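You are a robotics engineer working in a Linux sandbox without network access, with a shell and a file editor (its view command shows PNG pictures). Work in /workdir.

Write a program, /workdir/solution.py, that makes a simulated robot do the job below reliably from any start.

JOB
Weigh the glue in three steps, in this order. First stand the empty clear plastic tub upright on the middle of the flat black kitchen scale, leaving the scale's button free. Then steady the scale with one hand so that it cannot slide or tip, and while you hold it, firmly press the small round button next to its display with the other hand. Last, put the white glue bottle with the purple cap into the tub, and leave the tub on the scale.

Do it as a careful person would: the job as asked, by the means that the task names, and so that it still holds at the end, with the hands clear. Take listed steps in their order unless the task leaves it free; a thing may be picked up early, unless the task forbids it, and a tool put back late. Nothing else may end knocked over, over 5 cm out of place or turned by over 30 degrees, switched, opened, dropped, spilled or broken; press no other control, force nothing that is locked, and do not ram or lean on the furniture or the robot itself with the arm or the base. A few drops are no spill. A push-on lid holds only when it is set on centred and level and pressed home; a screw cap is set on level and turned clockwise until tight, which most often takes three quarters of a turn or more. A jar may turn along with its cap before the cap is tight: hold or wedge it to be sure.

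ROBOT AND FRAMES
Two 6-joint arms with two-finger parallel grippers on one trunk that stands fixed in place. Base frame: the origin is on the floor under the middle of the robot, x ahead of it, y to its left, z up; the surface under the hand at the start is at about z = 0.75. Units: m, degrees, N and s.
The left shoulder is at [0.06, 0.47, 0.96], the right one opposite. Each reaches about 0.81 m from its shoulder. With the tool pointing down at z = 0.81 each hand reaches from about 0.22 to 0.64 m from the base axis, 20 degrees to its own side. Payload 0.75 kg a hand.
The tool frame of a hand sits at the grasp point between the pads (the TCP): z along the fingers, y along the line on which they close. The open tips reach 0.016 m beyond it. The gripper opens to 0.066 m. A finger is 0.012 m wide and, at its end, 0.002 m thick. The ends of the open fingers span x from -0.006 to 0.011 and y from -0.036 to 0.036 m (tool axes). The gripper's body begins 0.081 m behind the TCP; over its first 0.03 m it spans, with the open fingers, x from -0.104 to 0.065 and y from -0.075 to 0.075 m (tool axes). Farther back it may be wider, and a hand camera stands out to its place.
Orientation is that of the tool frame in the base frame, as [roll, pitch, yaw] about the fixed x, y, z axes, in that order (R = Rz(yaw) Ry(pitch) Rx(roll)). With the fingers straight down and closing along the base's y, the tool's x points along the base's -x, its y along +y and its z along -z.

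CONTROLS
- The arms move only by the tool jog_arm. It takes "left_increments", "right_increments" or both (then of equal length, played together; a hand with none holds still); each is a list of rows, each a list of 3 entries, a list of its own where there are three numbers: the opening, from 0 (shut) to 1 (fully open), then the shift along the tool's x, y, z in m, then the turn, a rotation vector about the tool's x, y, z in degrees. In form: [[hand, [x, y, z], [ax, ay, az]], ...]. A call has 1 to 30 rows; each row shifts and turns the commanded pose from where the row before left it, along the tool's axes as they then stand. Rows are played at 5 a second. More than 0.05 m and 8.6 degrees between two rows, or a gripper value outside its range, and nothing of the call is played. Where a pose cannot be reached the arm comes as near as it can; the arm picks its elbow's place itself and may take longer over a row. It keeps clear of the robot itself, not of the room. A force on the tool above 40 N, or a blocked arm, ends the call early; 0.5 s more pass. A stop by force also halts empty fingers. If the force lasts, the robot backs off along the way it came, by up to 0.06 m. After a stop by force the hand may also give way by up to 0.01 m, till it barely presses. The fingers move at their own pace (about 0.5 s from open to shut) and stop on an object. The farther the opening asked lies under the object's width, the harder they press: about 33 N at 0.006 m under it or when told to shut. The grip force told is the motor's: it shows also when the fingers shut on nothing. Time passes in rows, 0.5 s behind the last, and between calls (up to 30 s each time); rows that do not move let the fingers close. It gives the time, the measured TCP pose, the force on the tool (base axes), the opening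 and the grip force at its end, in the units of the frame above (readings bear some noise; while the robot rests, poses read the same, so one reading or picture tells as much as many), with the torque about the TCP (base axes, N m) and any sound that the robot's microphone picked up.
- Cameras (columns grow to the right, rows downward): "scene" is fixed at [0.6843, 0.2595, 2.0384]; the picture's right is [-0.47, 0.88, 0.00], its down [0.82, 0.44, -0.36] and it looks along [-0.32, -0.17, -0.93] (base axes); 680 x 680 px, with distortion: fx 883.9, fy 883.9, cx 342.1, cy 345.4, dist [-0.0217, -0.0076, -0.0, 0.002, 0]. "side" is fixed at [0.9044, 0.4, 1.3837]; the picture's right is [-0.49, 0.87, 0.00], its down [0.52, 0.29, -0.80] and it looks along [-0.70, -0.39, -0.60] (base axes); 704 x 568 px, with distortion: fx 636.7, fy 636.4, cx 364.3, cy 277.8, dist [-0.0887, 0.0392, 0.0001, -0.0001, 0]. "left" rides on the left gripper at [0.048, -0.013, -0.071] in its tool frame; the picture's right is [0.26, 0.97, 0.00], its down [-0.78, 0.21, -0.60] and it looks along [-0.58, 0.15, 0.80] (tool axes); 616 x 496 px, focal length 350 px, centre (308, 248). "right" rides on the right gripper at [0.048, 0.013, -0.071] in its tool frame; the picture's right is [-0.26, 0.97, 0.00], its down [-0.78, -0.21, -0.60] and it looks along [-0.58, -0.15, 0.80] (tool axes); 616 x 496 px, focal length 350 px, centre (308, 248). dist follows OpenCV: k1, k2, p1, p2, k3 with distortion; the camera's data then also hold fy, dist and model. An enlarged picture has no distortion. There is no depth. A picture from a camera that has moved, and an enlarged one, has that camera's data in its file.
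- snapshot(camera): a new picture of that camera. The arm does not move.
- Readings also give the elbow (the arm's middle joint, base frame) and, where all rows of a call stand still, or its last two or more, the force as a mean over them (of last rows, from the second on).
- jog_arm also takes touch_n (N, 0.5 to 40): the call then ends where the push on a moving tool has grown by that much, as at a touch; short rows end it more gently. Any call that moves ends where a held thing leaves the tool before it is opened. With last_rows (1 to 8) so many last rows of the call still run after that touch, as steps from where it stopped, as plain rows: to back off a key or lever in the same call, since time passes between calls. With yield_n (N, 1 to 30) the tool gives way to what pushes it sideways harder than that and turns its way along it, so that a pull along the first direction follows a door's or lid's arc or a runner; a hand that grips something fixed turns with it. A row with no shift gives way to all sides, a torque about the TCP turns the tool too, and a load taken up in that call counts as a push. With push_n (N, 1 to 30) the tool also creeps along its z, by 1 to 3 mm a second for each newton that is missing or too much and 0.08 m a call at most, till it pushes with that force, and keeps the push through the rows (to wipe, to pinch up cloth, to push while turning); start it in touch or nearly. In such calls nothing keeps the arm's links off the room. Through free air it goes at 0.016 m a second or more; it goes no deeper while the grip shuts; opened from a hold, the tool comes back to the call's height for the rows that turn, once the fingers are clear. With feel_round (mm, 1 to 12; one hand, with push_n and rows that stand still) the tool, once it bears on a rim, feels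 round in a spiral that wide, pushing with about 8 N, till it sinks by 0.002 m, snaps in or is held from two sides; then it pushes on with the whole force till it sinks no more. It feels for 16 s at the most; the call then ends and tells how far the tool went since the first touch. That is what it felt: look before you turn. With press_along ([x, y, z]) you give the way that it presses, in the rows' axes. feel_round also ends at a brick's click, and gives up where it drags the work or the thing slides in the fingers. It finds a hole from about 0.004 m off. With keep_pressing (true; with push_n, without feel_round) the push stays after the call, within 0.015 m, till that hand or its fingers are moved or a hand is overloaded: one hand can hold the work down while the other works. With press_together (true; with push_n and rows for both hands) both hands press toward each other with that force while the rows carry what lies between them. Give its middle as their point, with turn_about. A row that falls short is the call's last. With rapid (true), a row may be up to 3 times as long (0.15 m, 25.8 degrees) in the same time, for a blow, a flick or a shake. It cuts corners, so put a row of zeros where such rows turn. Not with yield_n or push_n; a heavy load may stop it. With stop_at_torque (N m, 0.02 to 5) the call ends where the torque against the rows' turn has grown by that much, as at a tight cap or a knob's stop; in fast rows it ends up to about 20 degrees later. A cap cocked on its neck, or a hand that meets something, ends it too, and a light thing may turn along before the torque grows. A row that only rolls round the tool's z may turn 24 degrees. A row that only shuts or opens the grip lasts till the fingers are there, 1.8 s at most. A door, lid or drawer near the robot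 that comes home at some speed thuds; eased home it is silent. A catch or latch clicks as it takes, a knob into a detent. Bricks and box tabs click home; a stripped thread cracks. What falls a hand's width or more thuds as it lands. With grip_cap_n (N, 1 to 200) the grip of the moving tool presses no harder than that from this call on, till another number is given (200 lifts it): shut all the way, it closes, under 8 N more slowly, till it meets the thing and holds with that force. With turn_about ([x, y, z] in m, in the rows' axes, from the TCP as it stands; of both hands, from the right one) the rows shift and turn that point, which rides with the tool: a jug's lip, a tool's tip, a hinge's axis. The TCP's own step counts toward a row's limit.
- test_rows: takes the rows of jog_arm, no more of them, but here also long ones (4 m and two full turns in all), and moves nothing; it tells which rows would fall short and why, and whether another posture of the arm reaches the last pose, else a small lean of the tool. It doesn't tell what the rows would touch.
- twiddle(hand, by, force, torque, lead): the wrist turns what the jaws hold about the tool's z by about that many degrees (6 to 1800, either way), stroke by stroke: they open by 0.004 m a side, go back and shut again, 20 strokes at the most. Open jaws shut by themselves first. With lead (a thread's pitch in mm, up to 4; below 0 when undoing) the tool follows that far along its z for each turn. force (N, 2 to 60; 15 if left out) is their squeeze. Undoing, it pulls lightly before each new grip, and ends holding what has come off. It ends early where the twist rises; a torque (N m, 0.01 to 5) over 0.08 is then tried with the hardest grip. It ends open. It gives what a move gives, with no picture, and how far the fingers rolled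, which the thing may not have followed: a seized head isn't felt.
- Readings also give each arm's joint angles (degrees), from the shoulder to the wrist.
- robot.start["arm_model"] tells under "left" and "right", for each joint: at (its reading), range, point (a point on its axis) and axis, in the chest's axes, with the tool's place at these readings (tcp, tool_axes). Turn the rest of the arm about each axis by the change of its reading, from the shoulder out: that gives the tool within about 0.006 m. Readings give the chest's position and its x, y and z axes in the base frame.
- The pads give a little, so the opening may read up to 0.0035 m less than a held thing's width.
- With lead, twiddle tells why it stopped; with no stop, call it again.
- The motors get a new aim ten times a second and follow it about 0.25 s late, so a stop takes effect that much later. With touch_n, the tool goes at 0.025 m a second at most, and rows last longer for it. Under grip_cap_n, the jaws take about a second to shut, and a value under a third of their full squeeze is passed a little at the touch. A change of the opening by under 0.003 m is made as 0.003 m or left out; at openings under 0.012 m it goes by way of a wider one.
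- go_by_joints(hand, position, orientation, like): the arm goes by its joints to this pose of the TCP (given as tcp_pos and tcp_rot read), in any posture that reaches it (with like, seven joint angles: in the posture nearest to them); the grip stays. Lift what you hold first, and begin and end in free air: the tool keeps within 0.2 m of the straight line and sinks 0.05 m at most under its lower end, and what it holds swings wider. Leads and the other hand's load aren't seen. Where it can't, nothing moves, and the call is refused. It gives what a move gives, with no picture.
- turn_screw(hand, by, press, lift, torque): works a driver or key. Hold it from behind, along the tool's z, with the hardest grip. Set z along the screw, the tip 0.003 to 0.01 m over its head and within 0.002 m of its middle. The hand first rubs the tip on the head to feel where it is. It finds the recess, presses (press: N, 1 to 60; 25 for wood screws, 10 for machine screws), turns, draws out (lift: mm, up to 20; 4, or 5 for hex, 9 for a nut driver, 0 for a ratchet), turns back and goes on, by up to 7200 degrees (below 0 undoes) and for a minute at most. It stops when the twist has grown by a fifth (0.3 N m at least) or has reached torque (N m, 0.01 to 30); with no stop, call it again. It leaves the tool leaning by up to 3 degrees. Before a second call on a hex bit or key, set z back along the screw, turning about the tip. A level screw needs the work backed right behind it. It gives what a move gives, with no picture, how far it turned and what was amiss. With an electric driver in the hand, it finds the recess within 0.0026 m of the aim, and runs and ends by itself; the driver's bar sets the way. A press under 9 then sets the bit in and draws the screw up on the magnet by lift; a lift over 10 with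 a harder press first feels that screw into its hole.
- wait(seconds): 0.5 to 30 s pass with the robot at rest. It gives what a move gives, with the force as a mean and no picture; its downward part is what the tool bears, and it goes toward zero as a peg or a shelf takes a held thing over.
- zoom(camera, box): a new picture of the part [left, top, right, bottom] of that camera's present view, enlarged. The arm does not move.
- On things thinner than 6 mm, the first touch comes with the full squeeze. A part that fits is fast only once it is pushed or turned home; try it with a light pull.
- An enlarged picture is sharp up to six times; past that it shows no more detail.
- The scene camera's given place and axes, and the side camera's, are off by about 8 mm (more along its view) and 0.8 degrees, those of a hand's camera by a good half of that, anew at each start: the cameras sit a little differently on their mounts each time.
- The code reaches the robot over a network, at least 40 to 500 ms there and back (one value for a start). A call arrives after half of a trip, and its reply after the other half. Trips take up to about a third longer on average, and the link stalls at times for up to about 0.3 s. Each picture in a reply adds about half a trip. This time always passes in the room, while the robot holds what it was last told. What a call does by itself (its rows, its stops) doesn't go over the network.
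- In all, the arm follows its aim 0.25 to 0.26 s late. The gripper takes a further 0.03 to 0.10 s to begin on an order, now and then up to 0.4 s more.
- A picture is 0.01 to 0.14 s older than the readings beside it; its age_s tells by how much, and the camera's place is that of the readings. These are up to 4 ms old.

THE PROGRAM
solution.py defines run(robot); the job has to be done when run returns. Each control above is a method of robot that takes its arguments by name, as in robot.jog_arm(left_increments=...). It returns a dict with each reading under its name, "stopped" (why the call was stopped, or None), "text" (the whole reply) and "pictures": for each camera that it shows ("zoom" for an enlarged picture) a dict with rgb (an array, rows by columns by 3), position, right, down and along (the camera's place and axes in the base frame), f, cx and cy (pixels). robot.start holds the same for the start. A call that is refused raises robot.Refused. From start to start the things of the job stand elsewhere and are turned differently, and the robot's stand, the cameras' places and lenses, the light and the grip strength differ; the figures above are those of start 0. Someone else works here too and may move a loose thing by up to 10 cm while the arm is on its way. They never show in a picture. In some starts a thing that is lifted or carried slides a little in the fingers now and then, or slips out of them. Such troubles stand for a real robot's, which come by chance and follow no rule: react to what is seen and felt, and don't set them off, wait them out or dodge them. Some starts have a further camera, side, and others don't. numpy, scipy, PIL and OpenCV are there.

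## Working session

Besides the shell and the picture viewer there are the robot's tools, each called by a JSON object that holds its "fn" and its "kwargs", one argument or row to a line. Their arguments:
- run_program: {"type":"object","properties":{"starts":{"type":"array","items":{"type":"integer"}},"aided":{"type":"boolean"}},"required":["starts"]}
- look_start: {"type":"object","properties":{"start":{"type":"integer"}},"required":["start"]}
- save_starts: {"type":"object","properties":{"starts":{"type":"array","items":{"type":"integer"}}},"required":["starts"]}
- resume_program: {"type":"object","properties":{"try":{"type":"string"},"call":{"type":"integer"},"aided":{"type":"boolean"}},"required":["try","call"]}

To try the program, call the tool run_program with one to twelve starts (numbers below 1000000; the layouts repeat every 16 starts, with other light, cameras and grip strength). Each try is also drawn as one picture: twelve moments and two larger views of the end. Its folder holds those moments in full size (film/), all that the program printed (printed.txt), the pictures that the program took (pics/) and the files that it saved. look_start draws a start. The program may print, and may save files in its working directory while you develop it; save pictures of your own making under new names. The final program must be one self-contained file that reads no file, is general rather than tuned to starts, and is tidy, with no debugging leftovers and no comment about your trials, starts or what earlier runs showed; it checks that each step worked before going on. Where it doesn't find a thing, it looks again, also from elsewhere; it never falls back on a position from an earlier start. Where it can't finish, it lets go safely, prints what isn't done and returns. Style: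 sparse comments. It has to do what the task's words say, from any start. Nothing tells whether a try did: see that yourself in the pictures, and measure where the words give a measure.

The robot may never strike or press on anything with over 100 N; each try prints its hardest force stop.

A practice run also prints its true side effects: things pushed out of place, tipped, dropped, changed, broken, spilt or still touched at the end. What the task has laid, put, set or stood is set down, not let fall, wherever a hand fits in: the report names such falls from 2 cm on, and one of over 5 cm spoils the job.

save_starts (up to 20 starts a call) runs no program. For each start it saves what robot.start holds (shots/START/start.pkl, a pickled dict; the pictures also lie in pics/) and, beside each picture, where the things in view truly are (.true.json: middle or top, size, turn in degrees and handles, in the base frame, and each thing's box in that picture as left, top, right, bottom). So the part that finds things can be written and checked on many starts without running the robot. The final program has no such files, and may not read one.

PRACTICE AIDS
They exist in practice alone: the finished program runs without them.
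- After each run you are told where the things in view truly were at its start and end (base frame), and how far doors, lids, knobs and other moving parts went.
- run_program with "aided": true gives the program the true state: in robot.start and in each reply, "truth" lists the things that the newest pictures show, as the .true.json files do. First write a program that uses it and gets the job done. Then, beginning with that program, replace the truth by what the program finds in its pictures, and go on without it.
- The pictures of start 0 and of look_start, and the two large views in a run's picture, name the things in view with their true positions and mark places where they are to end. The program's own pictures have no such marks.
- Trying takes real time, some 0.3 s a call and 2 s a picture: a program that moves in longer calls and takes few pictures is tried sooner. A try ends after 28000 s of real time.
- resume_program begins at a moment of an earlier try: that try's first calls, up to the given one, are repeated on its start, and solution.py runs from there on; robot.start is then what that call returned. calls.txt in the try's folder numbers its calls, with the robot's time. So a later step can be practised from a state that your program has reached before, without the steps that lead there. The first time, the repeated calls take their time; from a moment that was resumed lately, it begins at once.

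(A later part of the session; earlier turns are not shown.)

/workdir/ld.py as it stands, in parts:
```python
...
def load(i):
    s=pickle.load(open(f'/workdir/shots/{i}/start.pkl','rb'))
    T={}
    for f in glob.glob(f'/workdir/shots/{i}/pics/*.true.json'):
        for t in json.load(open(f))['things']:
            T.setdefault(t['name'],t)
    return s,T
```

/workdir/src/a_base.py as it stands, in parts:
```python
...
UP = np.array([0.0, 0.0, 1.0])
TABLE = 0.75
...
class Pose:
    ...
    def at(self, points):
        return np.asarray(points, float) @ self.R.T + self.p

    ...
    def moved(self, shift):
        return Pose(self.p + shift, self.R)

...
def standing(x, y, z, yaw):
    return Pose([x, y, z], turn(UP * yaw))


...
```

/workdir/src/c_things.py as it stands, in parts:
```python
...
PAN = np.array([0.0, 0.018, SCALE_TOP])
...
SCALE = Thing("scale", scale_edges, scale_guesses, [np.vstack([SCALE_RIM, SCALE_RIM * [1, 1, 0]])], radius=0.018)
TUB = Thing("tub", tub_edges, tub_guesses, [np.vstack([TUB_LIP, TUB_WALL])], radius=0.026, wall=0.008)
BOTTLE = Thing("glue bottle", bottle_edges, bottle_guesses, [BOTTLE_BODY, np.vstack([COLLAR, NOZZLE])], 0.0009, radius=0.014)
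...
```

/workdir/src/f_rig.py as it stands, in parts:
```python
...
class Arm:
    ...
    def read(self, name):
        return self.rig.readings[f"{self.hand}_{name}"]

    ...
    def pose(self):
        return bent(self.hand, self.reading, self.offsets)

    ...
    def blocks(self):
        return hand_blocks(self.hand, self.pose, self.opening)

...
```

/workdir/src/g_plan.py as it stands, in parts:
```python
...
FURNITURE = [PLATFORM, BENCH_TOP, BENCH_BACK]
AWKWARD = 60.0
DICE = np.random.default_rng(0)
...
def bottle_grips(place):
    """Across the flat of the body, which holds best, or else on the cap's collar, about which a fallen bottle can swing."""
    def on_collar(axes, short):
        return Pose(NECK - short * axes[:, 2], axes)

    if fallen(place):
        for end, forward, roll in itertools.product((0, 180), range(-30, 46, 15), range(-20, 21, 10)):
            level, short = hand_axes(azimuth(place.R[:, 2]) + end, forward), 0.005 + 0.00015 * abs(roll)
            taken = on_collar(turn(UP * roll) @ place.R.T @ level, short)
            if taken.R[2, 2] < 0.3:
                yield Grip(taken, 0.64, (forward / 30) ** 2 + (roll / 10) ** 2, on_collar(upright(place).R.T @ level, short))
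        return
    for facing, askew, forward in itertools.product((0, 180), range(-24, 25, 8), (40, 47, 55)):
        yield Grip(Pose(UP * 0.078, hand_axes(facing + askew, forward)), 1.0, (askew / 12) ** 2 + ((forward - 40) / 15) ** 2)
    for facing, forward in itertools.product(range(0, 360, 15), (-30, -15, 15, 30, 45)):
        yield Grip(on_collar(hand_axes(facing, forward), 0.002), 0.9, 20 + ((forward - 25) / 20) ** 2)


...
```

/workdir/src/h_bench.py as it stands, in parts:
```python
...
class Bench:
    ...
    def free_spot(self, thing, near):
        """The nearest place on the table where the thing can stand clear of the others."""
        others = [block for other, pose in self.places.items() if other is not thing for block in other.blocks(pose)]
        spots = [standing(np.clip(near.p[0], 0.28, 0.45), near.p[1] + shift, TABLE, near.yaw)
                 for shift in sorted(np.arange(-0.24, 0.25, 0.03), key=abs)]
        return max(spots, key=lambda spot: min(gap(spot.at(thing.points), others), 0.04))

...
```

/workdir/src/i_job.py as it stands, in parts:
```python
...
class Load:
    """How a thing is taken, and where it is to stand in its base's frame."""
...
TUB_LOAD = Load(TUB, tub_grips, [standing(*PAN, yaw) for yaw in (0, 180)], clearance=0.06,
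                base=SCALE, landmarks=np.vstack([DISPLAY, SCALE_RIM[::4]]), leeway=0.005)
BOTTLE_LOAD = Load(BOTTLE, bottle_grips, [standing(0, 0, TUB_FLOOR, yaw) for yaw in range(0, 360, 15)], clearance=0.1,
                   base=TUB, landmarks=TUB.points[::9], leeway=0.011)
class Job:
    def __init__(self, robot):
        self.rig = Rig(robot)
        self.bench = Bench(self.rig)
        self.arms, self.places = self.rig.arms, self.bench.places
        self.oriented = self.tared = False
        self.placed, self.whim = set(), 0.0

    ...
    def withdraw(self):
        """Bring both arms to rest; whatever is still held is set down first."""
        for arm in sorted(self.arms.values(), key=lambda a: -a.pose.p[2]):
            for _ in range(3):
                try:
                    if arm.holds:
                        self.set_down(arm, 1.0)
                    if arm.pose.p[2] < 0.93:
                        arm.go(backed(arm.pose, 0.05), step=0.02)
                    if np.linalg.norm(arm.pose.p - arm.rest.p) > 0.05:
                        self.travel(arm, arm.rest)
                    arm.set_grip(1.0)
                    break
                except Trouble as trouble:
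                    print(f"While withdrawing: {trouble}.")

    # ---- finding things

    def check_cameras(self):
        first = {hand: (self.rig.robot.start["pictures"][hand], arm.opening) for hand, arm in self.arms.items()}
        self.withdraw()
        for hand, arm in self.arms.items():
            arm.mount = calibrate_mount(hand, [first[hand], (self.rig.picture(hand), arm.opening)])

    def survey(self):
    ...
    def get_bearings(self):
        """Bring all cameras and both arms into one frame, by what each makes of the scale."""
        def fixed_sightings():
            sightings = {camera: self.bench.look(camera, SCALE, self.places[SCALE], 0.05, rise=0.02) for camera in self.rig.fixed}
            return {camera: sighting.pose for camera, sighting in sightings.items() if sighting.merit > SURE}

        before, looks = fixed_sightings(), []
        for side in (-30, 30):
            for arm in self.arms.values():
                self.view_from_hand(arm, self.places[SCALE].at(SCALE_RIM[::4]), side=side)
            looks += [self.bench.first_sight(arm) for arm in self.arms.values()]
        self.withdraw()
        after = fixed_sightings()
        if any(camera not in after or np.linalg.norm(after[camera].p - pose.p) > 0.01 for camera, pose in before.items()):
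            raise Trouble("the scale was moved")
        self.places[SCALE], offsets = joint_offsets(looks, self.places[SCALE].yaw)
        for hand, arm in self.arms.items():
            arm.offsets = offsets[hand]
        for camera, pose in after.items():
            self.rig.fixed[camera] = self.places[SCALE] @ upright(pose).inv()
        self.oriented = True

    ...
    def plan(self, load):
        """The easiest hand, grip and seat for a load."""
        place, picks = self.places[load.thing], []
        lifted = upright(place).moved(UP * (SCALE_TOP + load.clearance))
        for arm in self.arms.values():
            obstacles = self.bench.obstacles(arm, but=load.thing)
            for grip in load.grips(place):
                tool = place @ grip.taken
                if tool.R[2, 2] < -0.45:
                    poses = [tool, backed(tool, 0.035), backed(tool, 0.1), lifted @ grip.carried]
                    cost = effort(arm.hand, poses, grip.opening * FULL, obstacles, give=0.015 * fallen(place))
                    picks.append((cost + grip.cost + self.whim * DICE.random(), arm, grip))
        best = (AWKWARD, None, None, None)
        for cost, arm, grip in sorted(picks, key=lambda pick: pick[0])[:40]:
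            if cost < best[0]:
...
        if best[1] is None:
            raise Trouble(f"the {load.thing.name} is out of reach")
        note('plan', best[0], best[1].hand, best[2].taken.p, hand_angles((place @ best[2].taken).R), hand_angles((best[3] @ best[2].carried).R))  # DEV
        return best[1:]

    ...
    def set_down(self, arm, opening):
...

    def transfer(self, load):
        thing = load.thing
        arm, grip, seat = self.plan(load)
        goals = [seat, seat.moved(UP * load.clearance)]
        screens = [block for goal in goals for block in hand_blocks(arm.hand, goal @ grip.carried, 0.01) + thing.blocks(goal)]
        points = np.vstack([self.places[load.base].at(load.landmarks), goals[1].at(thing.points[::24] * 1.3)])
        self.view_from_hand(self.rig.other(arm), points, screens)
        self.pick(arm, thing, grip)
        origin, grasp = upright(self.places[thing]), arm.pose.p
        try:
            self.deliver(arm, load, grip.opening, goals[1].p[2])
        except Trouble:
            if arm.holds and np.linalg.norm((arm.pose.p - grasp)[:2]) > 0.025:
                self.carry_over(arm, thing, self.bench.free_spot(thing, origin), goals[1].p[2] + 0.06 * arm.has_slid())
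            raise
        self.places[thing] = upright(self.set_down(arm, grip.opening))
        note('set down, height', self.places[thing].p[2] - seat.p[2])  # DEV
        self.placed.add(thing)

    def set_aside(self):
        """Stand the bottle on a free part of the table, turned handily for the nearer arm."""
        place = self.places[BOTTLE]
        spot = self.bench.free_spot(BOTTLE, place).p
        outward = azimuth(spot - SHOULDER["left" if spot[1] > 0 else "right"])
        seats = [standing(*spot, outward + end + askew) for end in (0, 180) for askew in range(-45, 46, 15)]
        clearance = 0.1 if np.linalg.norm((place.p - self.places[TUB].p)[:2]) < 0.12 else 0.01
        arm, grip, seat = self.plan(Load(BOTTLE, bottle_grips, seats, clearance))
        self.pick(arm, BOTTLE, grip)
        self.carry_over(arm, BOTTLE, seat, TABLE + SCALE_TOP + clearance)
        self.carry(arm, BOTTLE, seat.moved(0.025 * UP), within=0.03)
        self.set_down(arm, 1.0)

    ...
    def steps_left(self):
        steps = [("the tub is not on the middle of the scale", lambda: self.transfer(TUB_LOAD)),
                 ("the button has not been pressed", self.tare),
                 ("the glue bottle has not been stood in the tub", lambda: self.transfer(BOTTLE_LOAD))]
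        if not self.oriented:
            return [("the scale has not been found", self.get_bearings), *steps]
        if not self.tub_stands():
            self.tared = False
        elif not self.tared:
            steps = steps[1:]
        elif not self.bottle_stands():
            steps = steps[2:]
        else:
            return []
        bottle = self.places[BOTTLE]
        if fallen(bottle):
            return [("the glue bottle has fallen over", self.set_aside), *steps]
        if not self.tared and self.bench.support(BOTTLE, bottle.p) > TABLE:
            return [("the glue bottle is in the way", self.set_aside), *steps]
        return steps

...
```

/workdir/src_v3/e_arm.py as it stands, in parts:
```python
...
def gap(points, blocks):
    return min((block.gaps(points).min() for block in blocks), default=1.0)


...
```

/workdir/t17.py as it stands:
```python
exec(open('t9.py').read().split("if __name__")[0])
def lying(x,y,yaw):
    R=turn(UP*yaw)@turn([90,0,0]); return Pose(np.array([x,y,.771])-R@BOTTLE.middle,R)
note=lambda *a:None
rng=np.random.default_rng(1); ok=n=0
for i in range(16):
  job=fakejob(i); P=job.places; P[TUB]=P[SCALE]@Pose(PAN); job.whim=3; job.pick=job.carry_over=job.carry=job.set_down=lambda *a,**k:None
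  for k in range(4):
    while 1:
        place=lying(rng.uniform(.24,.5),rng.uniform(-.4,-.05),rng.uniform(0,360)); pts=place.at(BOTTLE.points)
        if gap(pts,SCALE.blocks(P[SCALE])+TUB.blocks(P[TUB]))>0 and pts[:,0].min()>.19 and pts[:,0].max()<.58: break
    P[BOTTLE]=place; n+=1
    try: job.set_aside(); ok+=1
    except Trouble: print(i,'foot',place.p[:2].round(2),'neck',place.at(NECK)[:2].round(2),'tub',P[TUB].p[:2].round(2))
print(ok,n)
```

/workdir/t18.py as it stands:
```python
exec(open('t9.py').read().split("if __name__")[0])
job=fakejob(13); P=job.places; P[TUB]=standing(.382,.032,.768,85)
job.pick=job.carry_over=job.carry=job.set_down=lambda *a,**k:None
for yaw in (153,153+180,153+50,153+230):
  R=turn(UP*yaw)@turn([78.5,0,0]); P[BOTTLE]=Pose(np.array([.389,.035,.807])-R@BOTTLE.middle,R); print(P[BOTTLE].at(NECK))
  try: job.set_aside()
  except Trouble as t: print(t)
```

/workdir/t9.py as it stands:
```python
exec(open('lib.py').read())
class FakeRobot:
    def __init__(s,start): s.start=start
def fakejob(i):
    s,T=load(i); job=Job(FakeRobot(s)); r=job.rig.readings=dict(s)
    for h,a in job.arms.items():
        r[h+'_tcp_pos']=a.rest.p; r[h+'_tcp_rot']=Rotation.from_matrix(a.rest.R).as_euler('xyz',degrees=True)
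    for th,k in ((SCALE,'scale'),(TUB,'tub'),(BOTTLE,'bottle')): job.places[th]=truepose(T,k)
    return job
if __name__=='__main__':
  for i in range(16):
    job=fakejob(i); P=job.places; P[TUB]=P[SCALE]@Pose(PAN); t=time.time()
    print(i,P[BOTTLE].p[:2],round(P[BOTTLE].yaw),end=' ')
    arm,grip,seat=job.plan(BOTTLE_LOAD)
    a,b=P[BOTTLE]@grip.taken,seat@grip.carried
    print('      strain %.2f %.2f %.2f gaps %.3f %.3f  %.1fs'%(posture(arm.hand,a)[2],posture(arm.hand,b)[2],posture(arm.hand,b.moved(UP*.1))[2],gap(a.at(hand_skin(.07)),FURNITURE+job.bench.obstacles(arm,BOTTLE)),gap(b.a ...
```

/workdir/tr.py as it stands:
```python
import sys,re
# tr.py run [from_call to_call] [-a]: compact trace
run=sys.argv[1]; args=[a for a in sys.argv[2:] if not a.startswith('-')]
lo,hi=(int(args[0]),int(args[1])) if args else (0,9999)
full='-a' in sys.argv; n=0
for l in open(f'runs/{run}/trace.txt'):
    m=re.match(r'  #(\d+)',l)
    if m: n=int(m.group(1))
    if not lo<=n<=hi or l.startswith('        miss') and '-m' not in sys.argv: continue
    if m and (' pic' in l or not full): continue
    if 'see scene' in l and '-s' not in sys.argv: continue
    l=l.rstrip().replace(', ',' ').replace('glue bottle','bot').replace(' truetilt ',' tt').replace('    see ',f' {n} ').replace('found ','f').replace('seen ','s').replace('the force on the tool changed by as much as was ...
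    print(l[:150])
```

View /tmp/m.png

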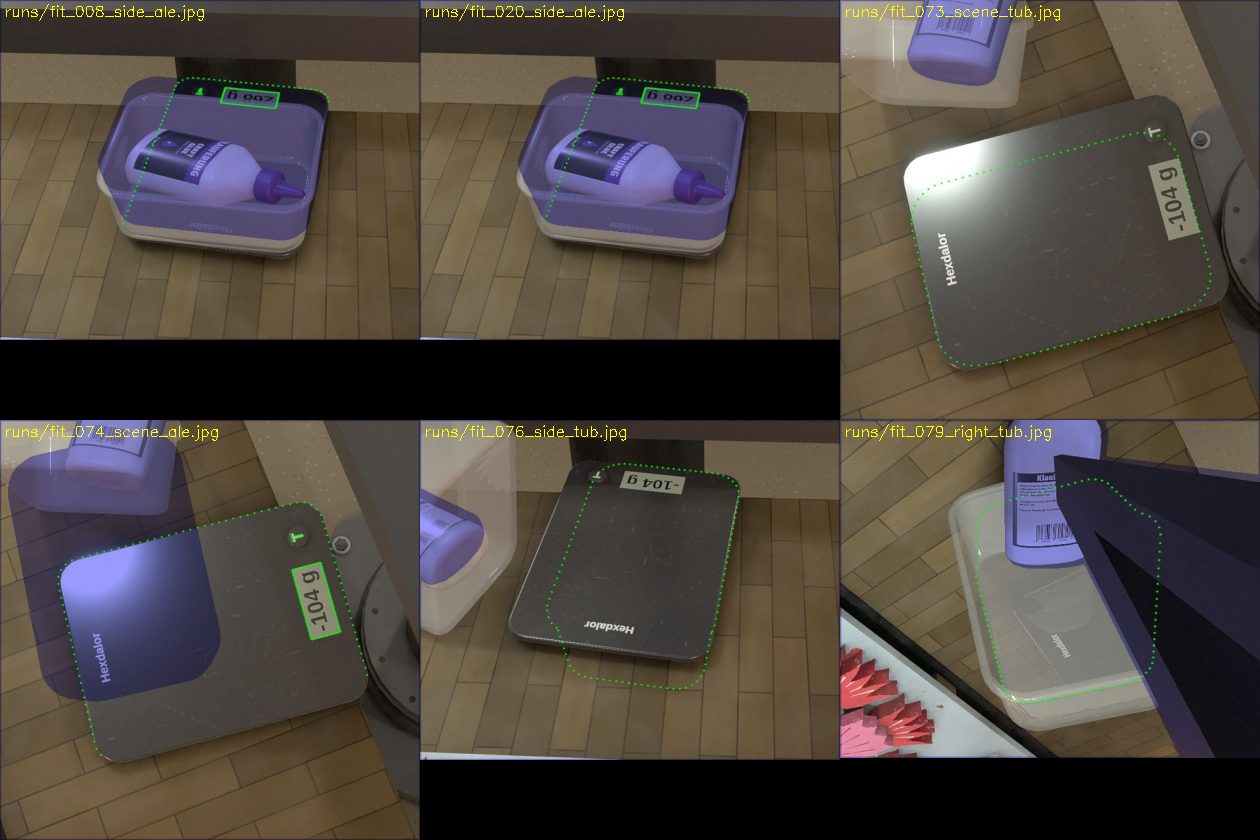

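```bash
cd /workdir && python - <<'EOF'
def sub(f,a,b):
    s=open(f).read(); assert s.count(a)==1,(f,a,s.count(a)); open(f,'w').write(s.replace(a,b))
def between(f,a,b,new):
    s=open(f).read(); i=s.index(a); j=s.index(b,i); open(f,'w').write(s[:i]+new+s[j:])
J='src/i_job.py'; G='src/g_plan.py'; H='src/h_bench.py'
sub(G,'itertools.product((0, 180), range(-30, 46, 15), range(-20, 21, 10))','itertools.product((0, 180), range(-30, 31, 10), range(-20, 21, 10))')
sub(G,'(forward / 30) ** 2 + (roll / 10) ** 2','(forward / 12) ** 2 + (roll / 10) ** 2')
sub(H,'np.clip(near.p[0], 0.28, 0.45)','np.clip(near.p[0], 0.36, 0.39)')
sub(H,'min(gap(spot.at(thing.points), others), 0.04))','min(gap(spot.at(thing.points), others), 0.08))')
sub(J,'''        if any(camera not in after or np.linalg.norm(after[camera].p - pose.p) > 0.01 for camera, pose in before.items()):
''','''        if before and not any(np.linalg.norm(after[camera].p - before[camera].p) < 0.01 for camera in before if camera in after):
''')
EOF
cat > t19.py <<'EOF'
exec(open('t9.py').read().split("if __name__")[0])
note=lambda *a:None
rng=np.random.default_rng(2); n=direct=later=0
for i in range(16):
  job=fakejob(i); P=job.places; P[TUB]=P[SCALE]@Pose(PAN)
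  job.pick=job.carry=job.set_down=lambda *a,**k:None
  def co(arm,thing,seat,level): P[BOTTLE]=seat
  job.carry_over=co
  for k in range(5):
    while k:
        place=standing(rng.uniform(.22,.54),rng.uniform(-.42,-.05),TABLE,rng.uniform(0,360)); pts=place.at(BOTTLE.points)
        if gap(pts,SCALE.blocks(P[SCALE])+TUB.blocks(P[TUB]))>0 and pts[:,0].min()>.19: P[BOTTLE]=place; break
    n+=1; p0=P[BOTTLE]
    def body():
        try: return job.plan(BOTTLE_LOAD)[1].taken.p[2]<.1
        except Trouble: return False
    if body(): direct+=1; continue
    try: job.set_aside()
    except Trouble: print(i,k,'stuck',p0.p[:2].round(2),round(p0.yaw)); continue
    if body(): later+=1
    else: print(i,k,'still collar',p0.p[:2].round(2),P[BOTTLE].p[:2].round(2),round(P[BOTTLE].yaw))
print(n,direct,later)
EOF
python t18.py; python t17.py; time python t19.py
```

```text
[0.41235602 0.08083876 0.81746682]
plan 19.3534 right [0.0027 0.0074 0.1388] [ 62.4629  19.8896 -20.0011] [-17.118  20.      0.   ]
[ 0.36564398 -0.01083876  0.81746682]
plan 7.5472 left [0.     0.0049 0.1393] [-117.   20.   -0.] [-92.2981  20.      -0.    ]
[0.36889843 0.08235634 0.81746682]
the glue bottle is out of reach
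[ 0.40910157 -0.01235634  0.81746682]
plan 10.7484 left [-0.0027  0.0074  0.1388] [-66.4629  19.8896  20.0011] [-94.4855  20.       0.    ]
5 foot [ 0.29 -0.09] neck [ 0.22 -0.21] tub [0.42 0.  ]
63 64
80 70 10
real	1m19.669s
user	1m19.654s
sys	0m0.160s
```

```bash
cd /workdir && python - <<'EOF'
def sub(f,a,b):
    s=open(f).read(); assert s.count(a)==1,(f,a,s.count(a)); open(f,'w').write(s.replace(a,b))
J='src/i_job.py'; G='src/g_plan.py'; H='src/h_bench.py'
sub(G,'AWKWARD = 60.0','HANDY, AWKWARD = 20.0, 60.0')
sub(G,'0.9, 20 + ((forward','0.9, HANDY + ((forward')
sub(J,'self.oriented = self.tared = False','self.oriented = self.tared = self.just_set_aside = False')
sub(J,'''        """The easiest hand, grip and seat for a load."""''','''        """The cost of the easiest way to move a load, and its hand, grip and seat."""''')
sub(J,'return best[1:]','return best')
sub(J,'''    def transfer(self, load):
        thing = load.thing
        arm, grip, seat = self.plan(load)
        goals = [seat, seat.moved(UP * load.clearance)]
''','''    def transfer(self, load, arm, grip, seat):
        thing, goals = load.thing, [seat, seat.moved(UP * load.clearance)]
''')
sub(J,'''        arm, grip, seat = self.plan(Load(BOTTLE, bottle_grips, seats, clearance))
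''','''        _, arm, grip, seat = self.plan(Load(BOTTLE, bottle_grips, seats, clearance))
''')
sub(J,'''        self.set_down(arm, 1.0)

    # ---- the button
''','''        self.set_down(arm, 1.0)
        self.just_set_aside = True

    def put_tub(self):
        _, *way = self.plan(TUB_LOAD)
        self.transfer(TUB_LOAD, *way)

    def put_bottle(self):
        """A bottle that offers no good grip is first turned and moved to where it does."""
        tried, self.just_set_aside = self.just_set_aside, False
        cost, *way = self.plan(BOTTLE_LOAD)
        if cost < HANDY or tried:
            self.transfer(BOTTLE_LOAD, *way)
        else:
            self.set_aside()

    # ---- the button
''')
sub(J,'lambda: self.transfer(TUB_LOAD))','self.put_tub)')
sub(J,'lambda: self.transfer(BOTTLE_LOAD))','self.put_bottle)')
s=open('t9.py').read().replace("arm,grip,seat=job.plan","_,arm,grip,seat=job.plan"); open('t9.py','w').write(s)
s=open('t19.py').read().replace("job.plan(BOTTLE_LOAD)[1].taken","job.plan(BOTTLE_LOAD)[2].taken"); open('t19.py','w').write(s)
EOF
sed -n '/def plan/,/def pick/p' src/i_job.py; ./build.sh
```

```text
    def plan(self, load):
        """The cost of the easiest way to move a load, and its hand, grip and seat."""
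        place, picks = self.places[load.thing], []
        lifted = upright(place).moved(UP * (SCALE_TOP + load.clearance))
        for arm in self.arms.values():
            obstacles = self.bench.obstacles(arm, but=load.thing)
            for grip in load.grips(place):
                tool = place @ grip.taken
                if tool.R[2, 2] < -0.45:
                    poses = [tool, backed(tool, 0.035), backed(tool, 0.1), lifted @ grip.carried]
                    cost = effort(arm.hand, poses, grip.opening * FULL, obstacles, give=0.015 * fallen(place))
                    picks.append((cost + grip.cost + self.whim * DICE.random(), arm, grip))
        best = (AWKWARD, None, None, None)
        for cost, arm, grip in sorted(picks, key=lambda pick: pick[0])[:40]:
            if cost < best[0]:
                seat_cost, k = self.best_seat(arm, load, grip.carried, grip.opening)
                best = cheapest([best, (cost + seat_cost, arm, grip, self.seats(load)[k])])
        if best[1] is None:
            raise Trouble(f"the {load.thing.name} is out of reach")
        note('plan', best[0], best[1].hand, best[2].taken.p, hand_angles((place @ best[2].taken).R), hand_angles((best[3] @ best[2].carried).R))  # DEV
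        return best

    def pick(self, arm, thing, grip):
built
```

{"fn": "run_program", "kwargs": {
  "starts": [28,29,30,31,32,33,34,35],
  "aided": true
}}

```text
start 28: the program ran to its end; ended at 196 s after 131 calls; force stops 0; side effects: none; picture: runs/024_start28/film.png
truly, at the start (base frame, m): scrap tub middle [0.376, 0.281, 0.785], turned -79.0 degrees; kitchen scale pan top [0.358, 0.013, 0.768], turned -113.0 degrees; kitchen scale middle [0.341, 0.02, 0.759], turned -113.0 degrees; kitchen scale tare button middle [0.24, 0.003, 0.769], slid to -0.0 (shut 0.0, open 0.002); glue bottle middle [0.467, -0.214, 0.837], turned -143.0 degrees; foam offcut middle [0.629, 0.251, 0.819], turned 96.0 degrees; foam flower middle [0.759, -0.146, 0.791], turned 90.0 degrees; foam flower middle [0.756, -0.067, 0.791], turned 90.0 degrees; foam offcut middle [0.628, 0.133, 0.789], turned 2.0 degrees; foam tulip middle [0.771, -0.095, 0.807], turned 90.0 degrees; foam flower middle [0.761, -0.224, 0.791], turned 90.0 degrees; foam offcut middle [0.672, 0.128, 0.823], turned 94.0 degrees; foam offcut middle [0.654, 0.228, 0.81], turned 144.0 degrees
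truly, at the end (base frame, m): scrap tub middle [0.358, 0.007, 0.803], turned -114.0 degrees; kitchen scale pan top [0.358, 0.013, 0.768], turned -113.0 degrees; kitchen scale middle [0.341, 0.02, 0.759], turned -113.0 degrees; kitchen scale tare button middle [0.24, 0.003, 0.769], slid to -0.0 (shut 0.0, open 0.002); glue bottle middle [0.357, 0.007, 0.859], turned 144.0 degrees; pot of red poster paint middle [0.3, 0.71, 0.771], turned 90.0 degrees; pot of green poster paint middle [0.3, 0.8, 0.771], turned 90.0 degrees; unpainted foam flower head middle [0.47, 0.711, 0.759], turned 104.0 degrees; flat paint brush middle [0.375, 0.79, 0.755], turned 92.0 degrees; pencil middle [0.45, -0.84, 0.754], turned 96.0 degrees; unpainted foam flower head middle [0.469, 0.81, 0.759], turned 74.0 degrees; tumbler middle [0.31, 0.91, 0.796], turned 90.0 degrees; wooden box lid middle [0.65, -0.526, 0.819], turned to -0.0 degrees (shut 0.0, open 100.0); foam stem middle [0.547, 0.79, 0.755], turned 90.0 degrees; pen pot middle [0.32, -0.96, 0.799], turned 90.0 degrees
truly, parts that move: kitchen scale tare button slides from 0 (shut) to 2 (open) mm: -0 at the start, -0 to 2 on the way, -0 at the end; wooden box lid turns from 0 (shut) to 100 (open) degrees: -0 at the start, -0 to -0 on the way, -0 at the end
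Looking again, as the tub is not where it was.
Done.

start 29: the program ran to its end; ended at 176 s after 116 calls; force stops 0; side effects: none; picture: runs/024_start29/film.png
truly, at the start (base frame, m): scrap tub middle [0.35, 0.314, 0.785], turned -64.0 degrees; kitchen scale pan top [0.342, 0.036, 0.768], turned -97.0 degrees; kitchen scale middle [0.324, 0.038, 0.759], turned -97.0 degrees; kitchen scale tare button middle [0.232, -0.007, 0.769], slid to -0.0 (shut 0.0, open 0.002); glue bottle middle [0.407, -0.141, 0.837], turned -157.0 degrees; foam offcut middle [0.629, 0.301, 0.819], turned 96.0 degrees; foam offcut middle [0.654, 0.279, 0.81], turned 144.0 degrees; foam offcut middle [0.642, 0.367, 0.786], turned 65.0 degrees; foam bar middle [0.681, 0.378, 0.795], turned 29.0 degrees; foam offcut middle [0.628, 0.183, 0.789], turned 3.0 degrees; foam scrap middle [0.689, 0.357, 0.793], turned 102.0 degrees; foam offcut middle [0.672, 0.179, 0.823], turned 94.0 degrees; foam offcut middle [0.728, 0.307, 0.828], turned 121.0 degrees
truly, at the end (base frame, m): scrap tub middle [0.344, 0.033, 0.803], turned -97.0 degrees; kitchen scale pan top [0.342, 0.036, 0.768], turned -97.0 degrees; kitchen scale middle [0.324, 0.038, 0.759], turned -97.0 degrees; kitchen scale tare button middle [0.232, -0.007, 0.769], slid to -0.0 (shut 0.0, open 0.002); glue bottle middle [0.348, 0.032, 0.859], turned -172.0 degrees; pencil middle [0.45, -0.79, 0.754], turned 96.0 degrees; pen pot middle [0.32, -0.91, 0.799], turned 90.0 degrees; wooden box lid middle [0.65, -0.476, 0.819], turned to -0.0 degrees (shut 0.0, open 100.0)
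truly, parts that move: kitchen scale tare button slides from 0 (shut) to 2 (open) mm: -0 at the start, -0 to 2 on the way, -0 at the end; wooden box lid turns from 0 (shut) to 100 (open) degrees: -0 at the start, -0 to -0 on the way, -0 at the end
Done.

start 30: the program ran to its end; ended at 232 s after 146 calls; force stops 0; side effects: none; picture: runs/024_start30/film.png
truly, at the start (base frame, m): scrap tub middle [0.374, 0.397, 0.785], turned 100.0 degrees; kitchen scale pan top [0.379, 0.064, 0.768], turned -96.0 degrees; kitchen scale middle [0.361, 0.066, 0.759], turned -96.0 degrees; kitchen scale tare button middle [0.27, 0.021, 0.769], slid to -0.0 (shut 0.0, open 0.002); glue bottle middle [0.404, -0.09, 0.837], turned 19.0 degrees
truly, at the end (base frame, m): scrap tub middle [0.379, 0.067, 0.803], turned 84.0 degrees; kitchen scale pan top [0.379, 0.064, 0.768], turned -96.0 degrees; kitchen scale middle [0.361, 0.066, 0.759], turned -96.0 degrees; kitchen scale tare button middle [0.27, 0.02, 0.769], slid to -0.0 (shut 0.0, open 0.002); glue bottle middle [0.38, 0.07, 0.859], turned 9.0 degrees; pencil middle [0.45, -0.79, 0.754], turned 96.0 degrees; pen pot middle [0.32, -0.91, 0.799], turned 90.0 degrees
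truly, parts that move: kitchen scale tare button slides from 0 (shut) to 2 (open) mm: -0 at the start, -0 to 2 on the way, -0 at the end; wooden box lid turns from 0 (shut) to 100 (open) degrees: -0 at the start, -0 to -0 on the way, -0 at the end
Done.

start 31: the program ran to its end; ended at 235 s after 155 calls; force stops 0; side effects: none; picture: runs/024_start31/film.png
truly, at the start (base frame, m): scrap tub middle [0.38, 0.292, 0.785], turned -176.0 degrees; kitchen scale pan top [0.449, 0.035, 0.77], turned -109.0 degrees; kitchen scale middle [0.432, 0.041, 0.761], turned -109.0 degrees; kitchen scale tare button middle [0.333, 0.017, 0.771], slid to -0.0 (shut 0.0, open 0.002); glue bottle middle [0.288, -0.348, 0.837], turned 41.0 degrees; foam offcut middle [0.628, 0.083, 0.789], turned 2.0 degrees; foam flower middle [0.756, -0.117, 0.791], turned 90.0 degrees; foam offcut middle [0.672, 0.078, 0.823], turned 94.0 degrees; foam offcut middle [0.629, 0.201, 0.819], turned 96.0 degrees; foam flower middle [0.759, -0.196, 0.791], turned 90.0 degrees; foam tulip middle [0.771, -0.145, 0.807], turned 90.0 degrees; foam offcut middle [0.681, 0.072, 0.806], turned 67.0 degrees; foam flower middle [0.785, -0.066, 0.791], turned 90.0 degrees; foam offcut middle [0.654, 0.178, 0.81], turned 144.0 degrees
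truly, at the end (base frame, m): scrap tub middle [0.452, 0.034, 0.805], turned 70.0 degrees; kitchen scale pan top [0.449, 0.035, 0.77], turned -109.0 degrees; kitchen scale middle [0.432, 0.041, 0.761], turned -109.0 degrees; kitchen scale tare button middle [0.333, 0.017, 0.771], slid to -0.0 (shut 0.0, open 0.002); glue bottle middle [0.453, 0.034, 0.861], turned 22.0 degrees; pot of red poster paint middle [0.3, 0.66, 0.771], turned 90.0 degrees; pot of green poster paint middle [0.3, 0.75, 0.771], turned 90.0 degrees; flat paint brush middle [0.375, 0.74, 0.755], turned 92.0 degrees; unpainted foam flower head middle [0.47, 0.661, 0.759], turned 104.0 degrees; tumbler middle [0.31, 0.86, 0.796], turned 90.0 degrees; unpainted foam flower head middle [0.469, 0.76, 0.759], turned 74.0 degrees; foam stem middle [0.547, 0.74, 0.755], turned 90.0 degrees; wooden box lid middle [0.65, -0.576, 0.819], turned to -0.0 degrees (shut 0.0, open 100.0)
truly, parts that move: kitchen scale tare button slides from 0 (shut) to 2 (open) mm: -0 at the start, -0 to 2 on the way, -0 at the end; wooden box lid turns from 0 (shut) to 100 (open) degrees: -0 at the start, -0 to -0 on the way, -0 at the end
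Looking again, as the tub is not where it was.
Done.

start 32: the program ran to its end; ended at 197 s after 114 calls; force stops 0; side effects: none; picture: runs/024_start32/film.png
truly, at the start (base frame, m): scrap tub middle [0.39, 0.328, 0.785], turned -180.0 degrees; kitchen scale pan top [0.389, -0.009, 0.768], turned -46.0 degrees; kitchen scale middle [0.376, -0.022, 0.759], turned -46.0 degrees; kitchen scale tare button middle [0.352, -0.121, 0.769], slid to -0.0 (shut 0.0, open 0.002); glue bottle middle [0.367, -0.275, 0.837], turned 103.0 degrees; foam offcut middle [0.629, 0.251, 0.819], turned 96.0 degrees; foam offcut middle [0.628, 0.133, 0.789], turned 3.0 degrees; foam offcut middle [0.654, 0.229, 0.81], turned 144.0 degrees; foam offcut middle [0.672, 0.129, 0.823], turned 94.0 degrees; foam offcut middle [0.642, 0.317, 0.786], turned 65.0 degrees; foam flower middle [0.759, -0.145, 0.791], turned 90.0 degrees; foam flower middle [0.756, -0.067, 0.791], turned 90.0 degrees; foam offcut middle [0.681, 0.122, 0.806], turned 67.0 degrees; foam tulip middle [0.771, -0.095, 0.807], turned 90.0 degrees; foam bar middle [0.681, 0.328, 0.795], turned 29.0 degrees; foam scrap middle [0.689, 0.307, 0.793], turned 102.0 degrees
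truly, at the end (base frame, m): scrap tub middle [0.39, -0.007, 0.803], turned -47.0 degrees; kitchen scale pan top [0.389, -0.01, 0.768], turned -46.0 degrees; kitchen scale middle [0.376, -0.022, 0.759], turned -46.0 degrees; kitchen scale tare button middle [0.352, -0.121, 0.769], slid to -0.0 (shut 0.0, open 0.002); glue bottle middle [0.392, -0.008, 0.859], turned 43.0 degrees; pencil middle [0.45, -0.84, 0.754], turned 96.0 degrees; wooden box lid middle [0.65, -0.526, 0.819], turned to -0.0 degrees (shut 0.0, open 100.0)
truly, parts that move: kitchen scale tare button slides from 0 (shut) to 2 (open) mm: -0 at the start, -0 to 2 on the way, -0 at the end; wooden box lid turns from 0 (shut) to 100 (open) degrees: -0 at the start, -0 to -0 on the way, -0 at the end
Done.

start 33: the program ran to its end; ended at 219 s after 133 calls; force stops 0; side effects: none; picture: runs/024_start33/film.png
truly, at the start (base frame, m): scrap tub middle [0.397, 0.257, 0.785], turned -43.0 degrees; kitchen scale pan top [0.45, -0.021, 0.768], turned -64.0 degrees; kitchen scale middle [0.434, -0.029, 0.759], turned -64.0 degrees; kitchen scale tare button middle [0.381, -0.116, 0.769], slid to -0.0 (shut 0.0, open 0.002); glue bottle middle [0.404, -0.382, 0.837], turned -91.0 degrees; foam flower middle [0.809, -0.196, 0.791], turned 90.0 degrees; foam flower middle [0.806, -0.117, 0.791], turned 90.0 degrees; foam flower middle [0.811, -0.274, 0.791], turned 90.0 degrees; foam tulip middle [0.821, -0.145, 0.807], turned 90.0 degrees
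truly, at the end (base frame, m): scrap tub middle [0.452, -0.02, 0.803], turned -64.0 degrees; kitchen scale pan top [0.45, -0.021, 0.768], turned -64.0 degrees; kitchen scale middle [0.434, -0.029, 0.759], turned -64.0 degrees; kitchen scale tare button middle [0.382, -0.117, 0.769], slid to -0.0 (shut 0.0, open 0.002); glue bottle middle [0.45, -0.009, 0.859], turned -153.0 degrees; pot of red poster paint middle [0.35, 0.66, 0.771], turned 90.0 degrees; pot of green poster paint middle [0.35, 0.75, 0.771], turned 90.0 degrees; flat paint brush middle [0.425, 0.74, 0.755], turned 92.0 degrees; unpainted foam flower head middle [0.52, 0.661, 0.759], turned 104.0 degrees; tumbler middle [0.36, 0.86, 0.796], turned 90.0 degrees; unpainted foam flower head middle [0.519, 0.76, 0.759], turned 74.0 degrees
truly, parts that move: kitchen scale tare button slides from 0 (shut) to 2 (open) mm: -0 at the start, -0 to 2 on the way, -0 at the end; wooden box lid turns from 0 (shut) to 100 (open) degrees: -0 at the start, -0 to -0 on the way, -0 at the end
Looking again, as the tub is not where it was.
Done.

start 34: the program ran to its end; ended at 203 s after 133 calls; force stops 0; side effects: none; picture: runs/024_start34/film.png
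truly, at the start (base frame, m): scrap tub middle [0.347, 0.333, 0.785], turned 33.0 degrees; kitchen scale pan top [0.371, 0.01, 0.768], turned -72.0 degrees; kitchen scale middle [0.354, 0.004, 0.759], turned -72.0 degrees; kitchen scale tare button middle [0.29, -0.075, 0.769], slid to -0.0 (shut 0.0, open 0.002); glue bottle middle [0.498, -0.24, 0.837], turned -115.0 degrees; foam offcut middle [0.629, 0.251, 0.819], turned 96.0 degrees; foam offcut middle [0.628, 0.133, 0.789], turned 3.0 degrees; foam offcut middle [0.654, 0.229, 0.81], turned 144.0 degrees; foam offcut middle [0.672, 0.129, 0.823], turned 94.0 degrees
truly, at the end (base frame, m): scrap tub middle [0.374, 0.006, 0.803], turned -72.0 degrees; kitchen scale pan top [0.371, 0.01, 0.768], turned -72.0 degrees; kitchen scale middle [0.354, 0.004, 0.759], turned -72.0 degrees; kitchen scale tare button middle [0.29, -0.075, 0.769], slid to -0.0 (shut 0.0, open 0.002); glue bottle middle [0.374, 0.014, 0.859], turned -163.0 degrees; pot of red poster paint middle [0.3, 0.71, 0.771], turned 90.0 degrees; unpainted foam flower head middle [0.469, 0.711, 0.759], turned 104.0 degrees; unpainted foam flower head middle [0.469, 0.81, 0.759], turned 74.0 degrees; pencil middle [0.45, -0.84, 0.754], turned 96.0 degrees; wooden box lid middle [0.65, -0.526, 0.819], turned to -0.0 degrees (shut 0.0, open 100.0); foam stem middle [0.546, 0.791, 0.755], turned 90.0 degrees
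truly, parts that move: kitchen scale tare button slides from 0 (shut) to 2 (open) mm: -0 at the start, -0 to 2 on the way, -0 at the end; wooden box lid turns from 0 (shut) to 100 (open) degrees: -0 at the start, -0 to -0 on the way, -0 at the end
Looking again, as the tub is not where it was.
Done.

start 35: the program ran to its end; ended at 280 s after 163 calls; force stops 0; side effects: none; picture: runs/024_start35/film.png
truly, at the start (base frame, m): scrap tub middle [0.432, 0.276, 0.785], turned 50.0 degrees; kitchen scale pan top [0.416, -0.01, 0.768], turned -114.0 degrees; kitchen scale middle [0.4, -0.003, 0.759], turned -114.0 degrees; kitchen scale tare button middle [0.299, -0.019, 0.769], slid to -0.0 (shut 0.0, open 0.002); glue bottle middle [0.443, -0.348, 0.837], turned -144.0 degrees; foam offcut middle [0.679, 0.251, 0.819], turned 96.0 degrees; foam offcut middle [0.678, 0.133, 0.789], turned 2.0 degrees; foam offcut middle [0.704, 0.228, 0.81], turned 144.0 degrees; foam offcut middle [0.722, 0.128, 0.823], turned 94.0 degrees; foam offcut middle [0.692, 0.317, 0.786], turned 65.0 degrees
truly, at the end (base frame, m): scrap tub middle [0.42, -0.013, 0.803], turned -114.0 degrees; kitchen scale pan top [0.417, -0.01, 0.768], turned -114.0 degrees; kitchen scale middle [0.4, -0.003, 0.759], turned -114.0 degrees; kitchen scale tare button middle [0.299, -0.019, 0.769], slid to -0.0 (shut 0.0, open 0.002); glue bottle middle [0.42, -0.018, 0.859], turned 157.0 degrees; pencil middle [0.5, -0.84, 0.754], turned 96.0 degrees
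truly, parts that move: kitchen scale tare button slides from 0 (shut) to 2 (open) mm: -0 at the start, -0 to 2 on the way, -0 at the end; wooden box lid turns from 0 (shut) to 100 (open) degrees: -0 at the start, -0 to -0 on the way, -0 at the end
Looking again, as the tub is not where it was.
Looking again, as the tub is not where it was.
Looking again, as the tub is not where it was.
Done.
```

```bash
cd /workdir; rm -rf src_v3; cp -r src src_v3; for s in 28 31 33 34 35; do echo == $s; python tr.py 024_start$s -s | grep -B3 -A2 TROUBLE | cut -c1-120; done
```

```text
== 28
plan .0934 left [.0 .06 .056] [-79.1 .0 7.0] [-113.4 .0 7.0]
 30 left tub [.379 .282 .784] yaw 101 lean .6 f0.99 s0.57 err [3 1 -1] yaw -0 tt0
 32 left tub [.385 .282 .787] yaw 117 lean .1 f0.19 s0.40 err [-40 49 2] yaw 15 tt0
TROUBLE the tub is not where it was
 38 scene bot [.468 -.217 .817] yaw 33 lean .0 f0.75 s1.00 err [1 -3 -20] yaw -4 tt0
 39 scene tub [.436 .227 .774] yaw 101 lean .0 f0.90 s1.00 err [4 1 -11] yaw -1 tt0
== 31
plan .2416 left [-.0 -.06 .056] [3.5 10.0 7.0] [-109.5 10.0 7.0]
 30 left tub [.379 .29 .781] yaw 4 lean .3 f0.92 s0.63 err [-1 -2 -4] yaw 0 tt0
 32 left tub [.387 .289 .782] yaw 93 lean .1 f0.24 s0.45 err [-34 41 -3] yaw 88 tt0
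TROUBLE the tub is not where it was
 38 scene bot [.29 -.349 .835] yaw 42 lean .0 f0.91 s1.00 err [2 -1 -2] yaw 1 tt0
 39 scene tub [.42 .246 .783] yaw 5 lean .0 f0.98 s1.00 err [-1 -2 -2] yaw -0 tt0
== 33
plan 1.642 left [.09 -.0 .056] [47.4 .0 -7.0] [26.6 .0 -7.0]
 30 left tub [.397 .259 .786] yaw 137 lean .7 f0.98 s0.24 err [0 2 1] yaw 0 tt0
 34 left tub [.412 .254 .785] yaw 33 lean .0 f0.43 s0.11 err [25 60 0] yaw 75 tt0
TROUBLE the tub is not where it was
 40 scene bot [.405 -.382 .837] yaw 89 lean .6 f0.89 s1.00 err [1 0 0] yaw -0 tt0
 41 scene tub [.387 .195 .783] yaw 138 lean .0 f0.91 s1.00 err [0 1 -2] yaw -0 tt0
== 34
plan .3595 left [-.0 -.06 .056] [31.5 9.9 7.0] [-73.0 10.0 7.0]
 30 left tub [.346 .334 .784] yaw 32 lean .5 f0.98 s0.60 err [-1 1 -1] yaw -1 tt0
 32 left tub [.358 .324 .783] yaw 32 lean .1 f0.18 s0.52 err [-35 57 -2] yaw -1 tt0
TROUBLE the tub is not where it was
 38 scene bot [.492 -.244 .836] yaw 65 lean .0 f0.86 s1.00 err [-6 -4 -1] yaw 0 tt0
 39 scene tub [.398 .26 .786] yaw 33 lean .0 f0.98 s1.00 err [1 -2 1] yaw -0 tt0
== 35
 30 left tub [.433 .274 .785] yaw 49 lean .3 f0.99 s0.26 err [1 -2 0] yaw -1 tt0
 32 left tub [.433 .274 .784] yaw 49 lean .4 f0.98 s0.28 err [1 -2 -1] yaw -1 tt0
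 34 left tub [.433 .274 .784] yaw 49 lean .4 f0.00 s0.00 err [1 -2 -1] yaw -1 tt0
TROUBLE the tub is not where it was
 40 scene bot [.444 -.348 .845] yaw 36 lean .0 f0.87 s1.00 err [1 0 8] yaw 0 tt0
 41 scene tub [.436 .275 .793] yaw 49 lean .0 f0.98 s1.00 err [4 -1 8] yaw -1 tt0
--
 46 left tub [.433 .275 .783] yaw 49 lean .3 f0.98 s0.29 err [1 -1 -2] yaw -1 tt0
 48 left tub [.433 .274 .785] yaw 49 lean .4 f0.98 s0.27 err [1 -2 0] yaw -1 tt0
 50 left tub [.425 .266 .785] yaw 49 lean .4 f1.00 s0.12 err [-7 -10 0] yaw -1 tt0
TROUBLE the tub is not where it was
 56 scene bot [.444 -.348 .845] yaw 36 lean .0 f0.87 s1.00 err [1 0 8] yaw 0 tt0
 57 scene tub [.436 .275 .793] yaw 49 lean .0 f0.98 s1.00 err [4 -1 8] yaw -1 tt0
--
 62 left tub [.433 .275 .783] yaw 49 lean .3 f0.98 s0.28 err [1 -1 -2] yaw -1 tt0
 64 left tub [.433 .274 .785] yaw 49 lean .3 f0.98 s0.27 err [1 -2 0] yaw -1 tt0
 66 left tub [.433 .274 .785] yaw 49 lean .3 f0.00 s0.00 err [1 -2 0] yaw -1 tt0
TROUBLE the tub is not where it was
 72 scene bot [.444 -.348 .845] yaw 36 lean .0 f0.87 s1.00 err [1 0 8] yaw 0 tt0
 73 scene tub [.436 .275 .793] yaw 49 lean .0 f0.98 s1.00 err [4 -1 8] yaw -1 tt0
```

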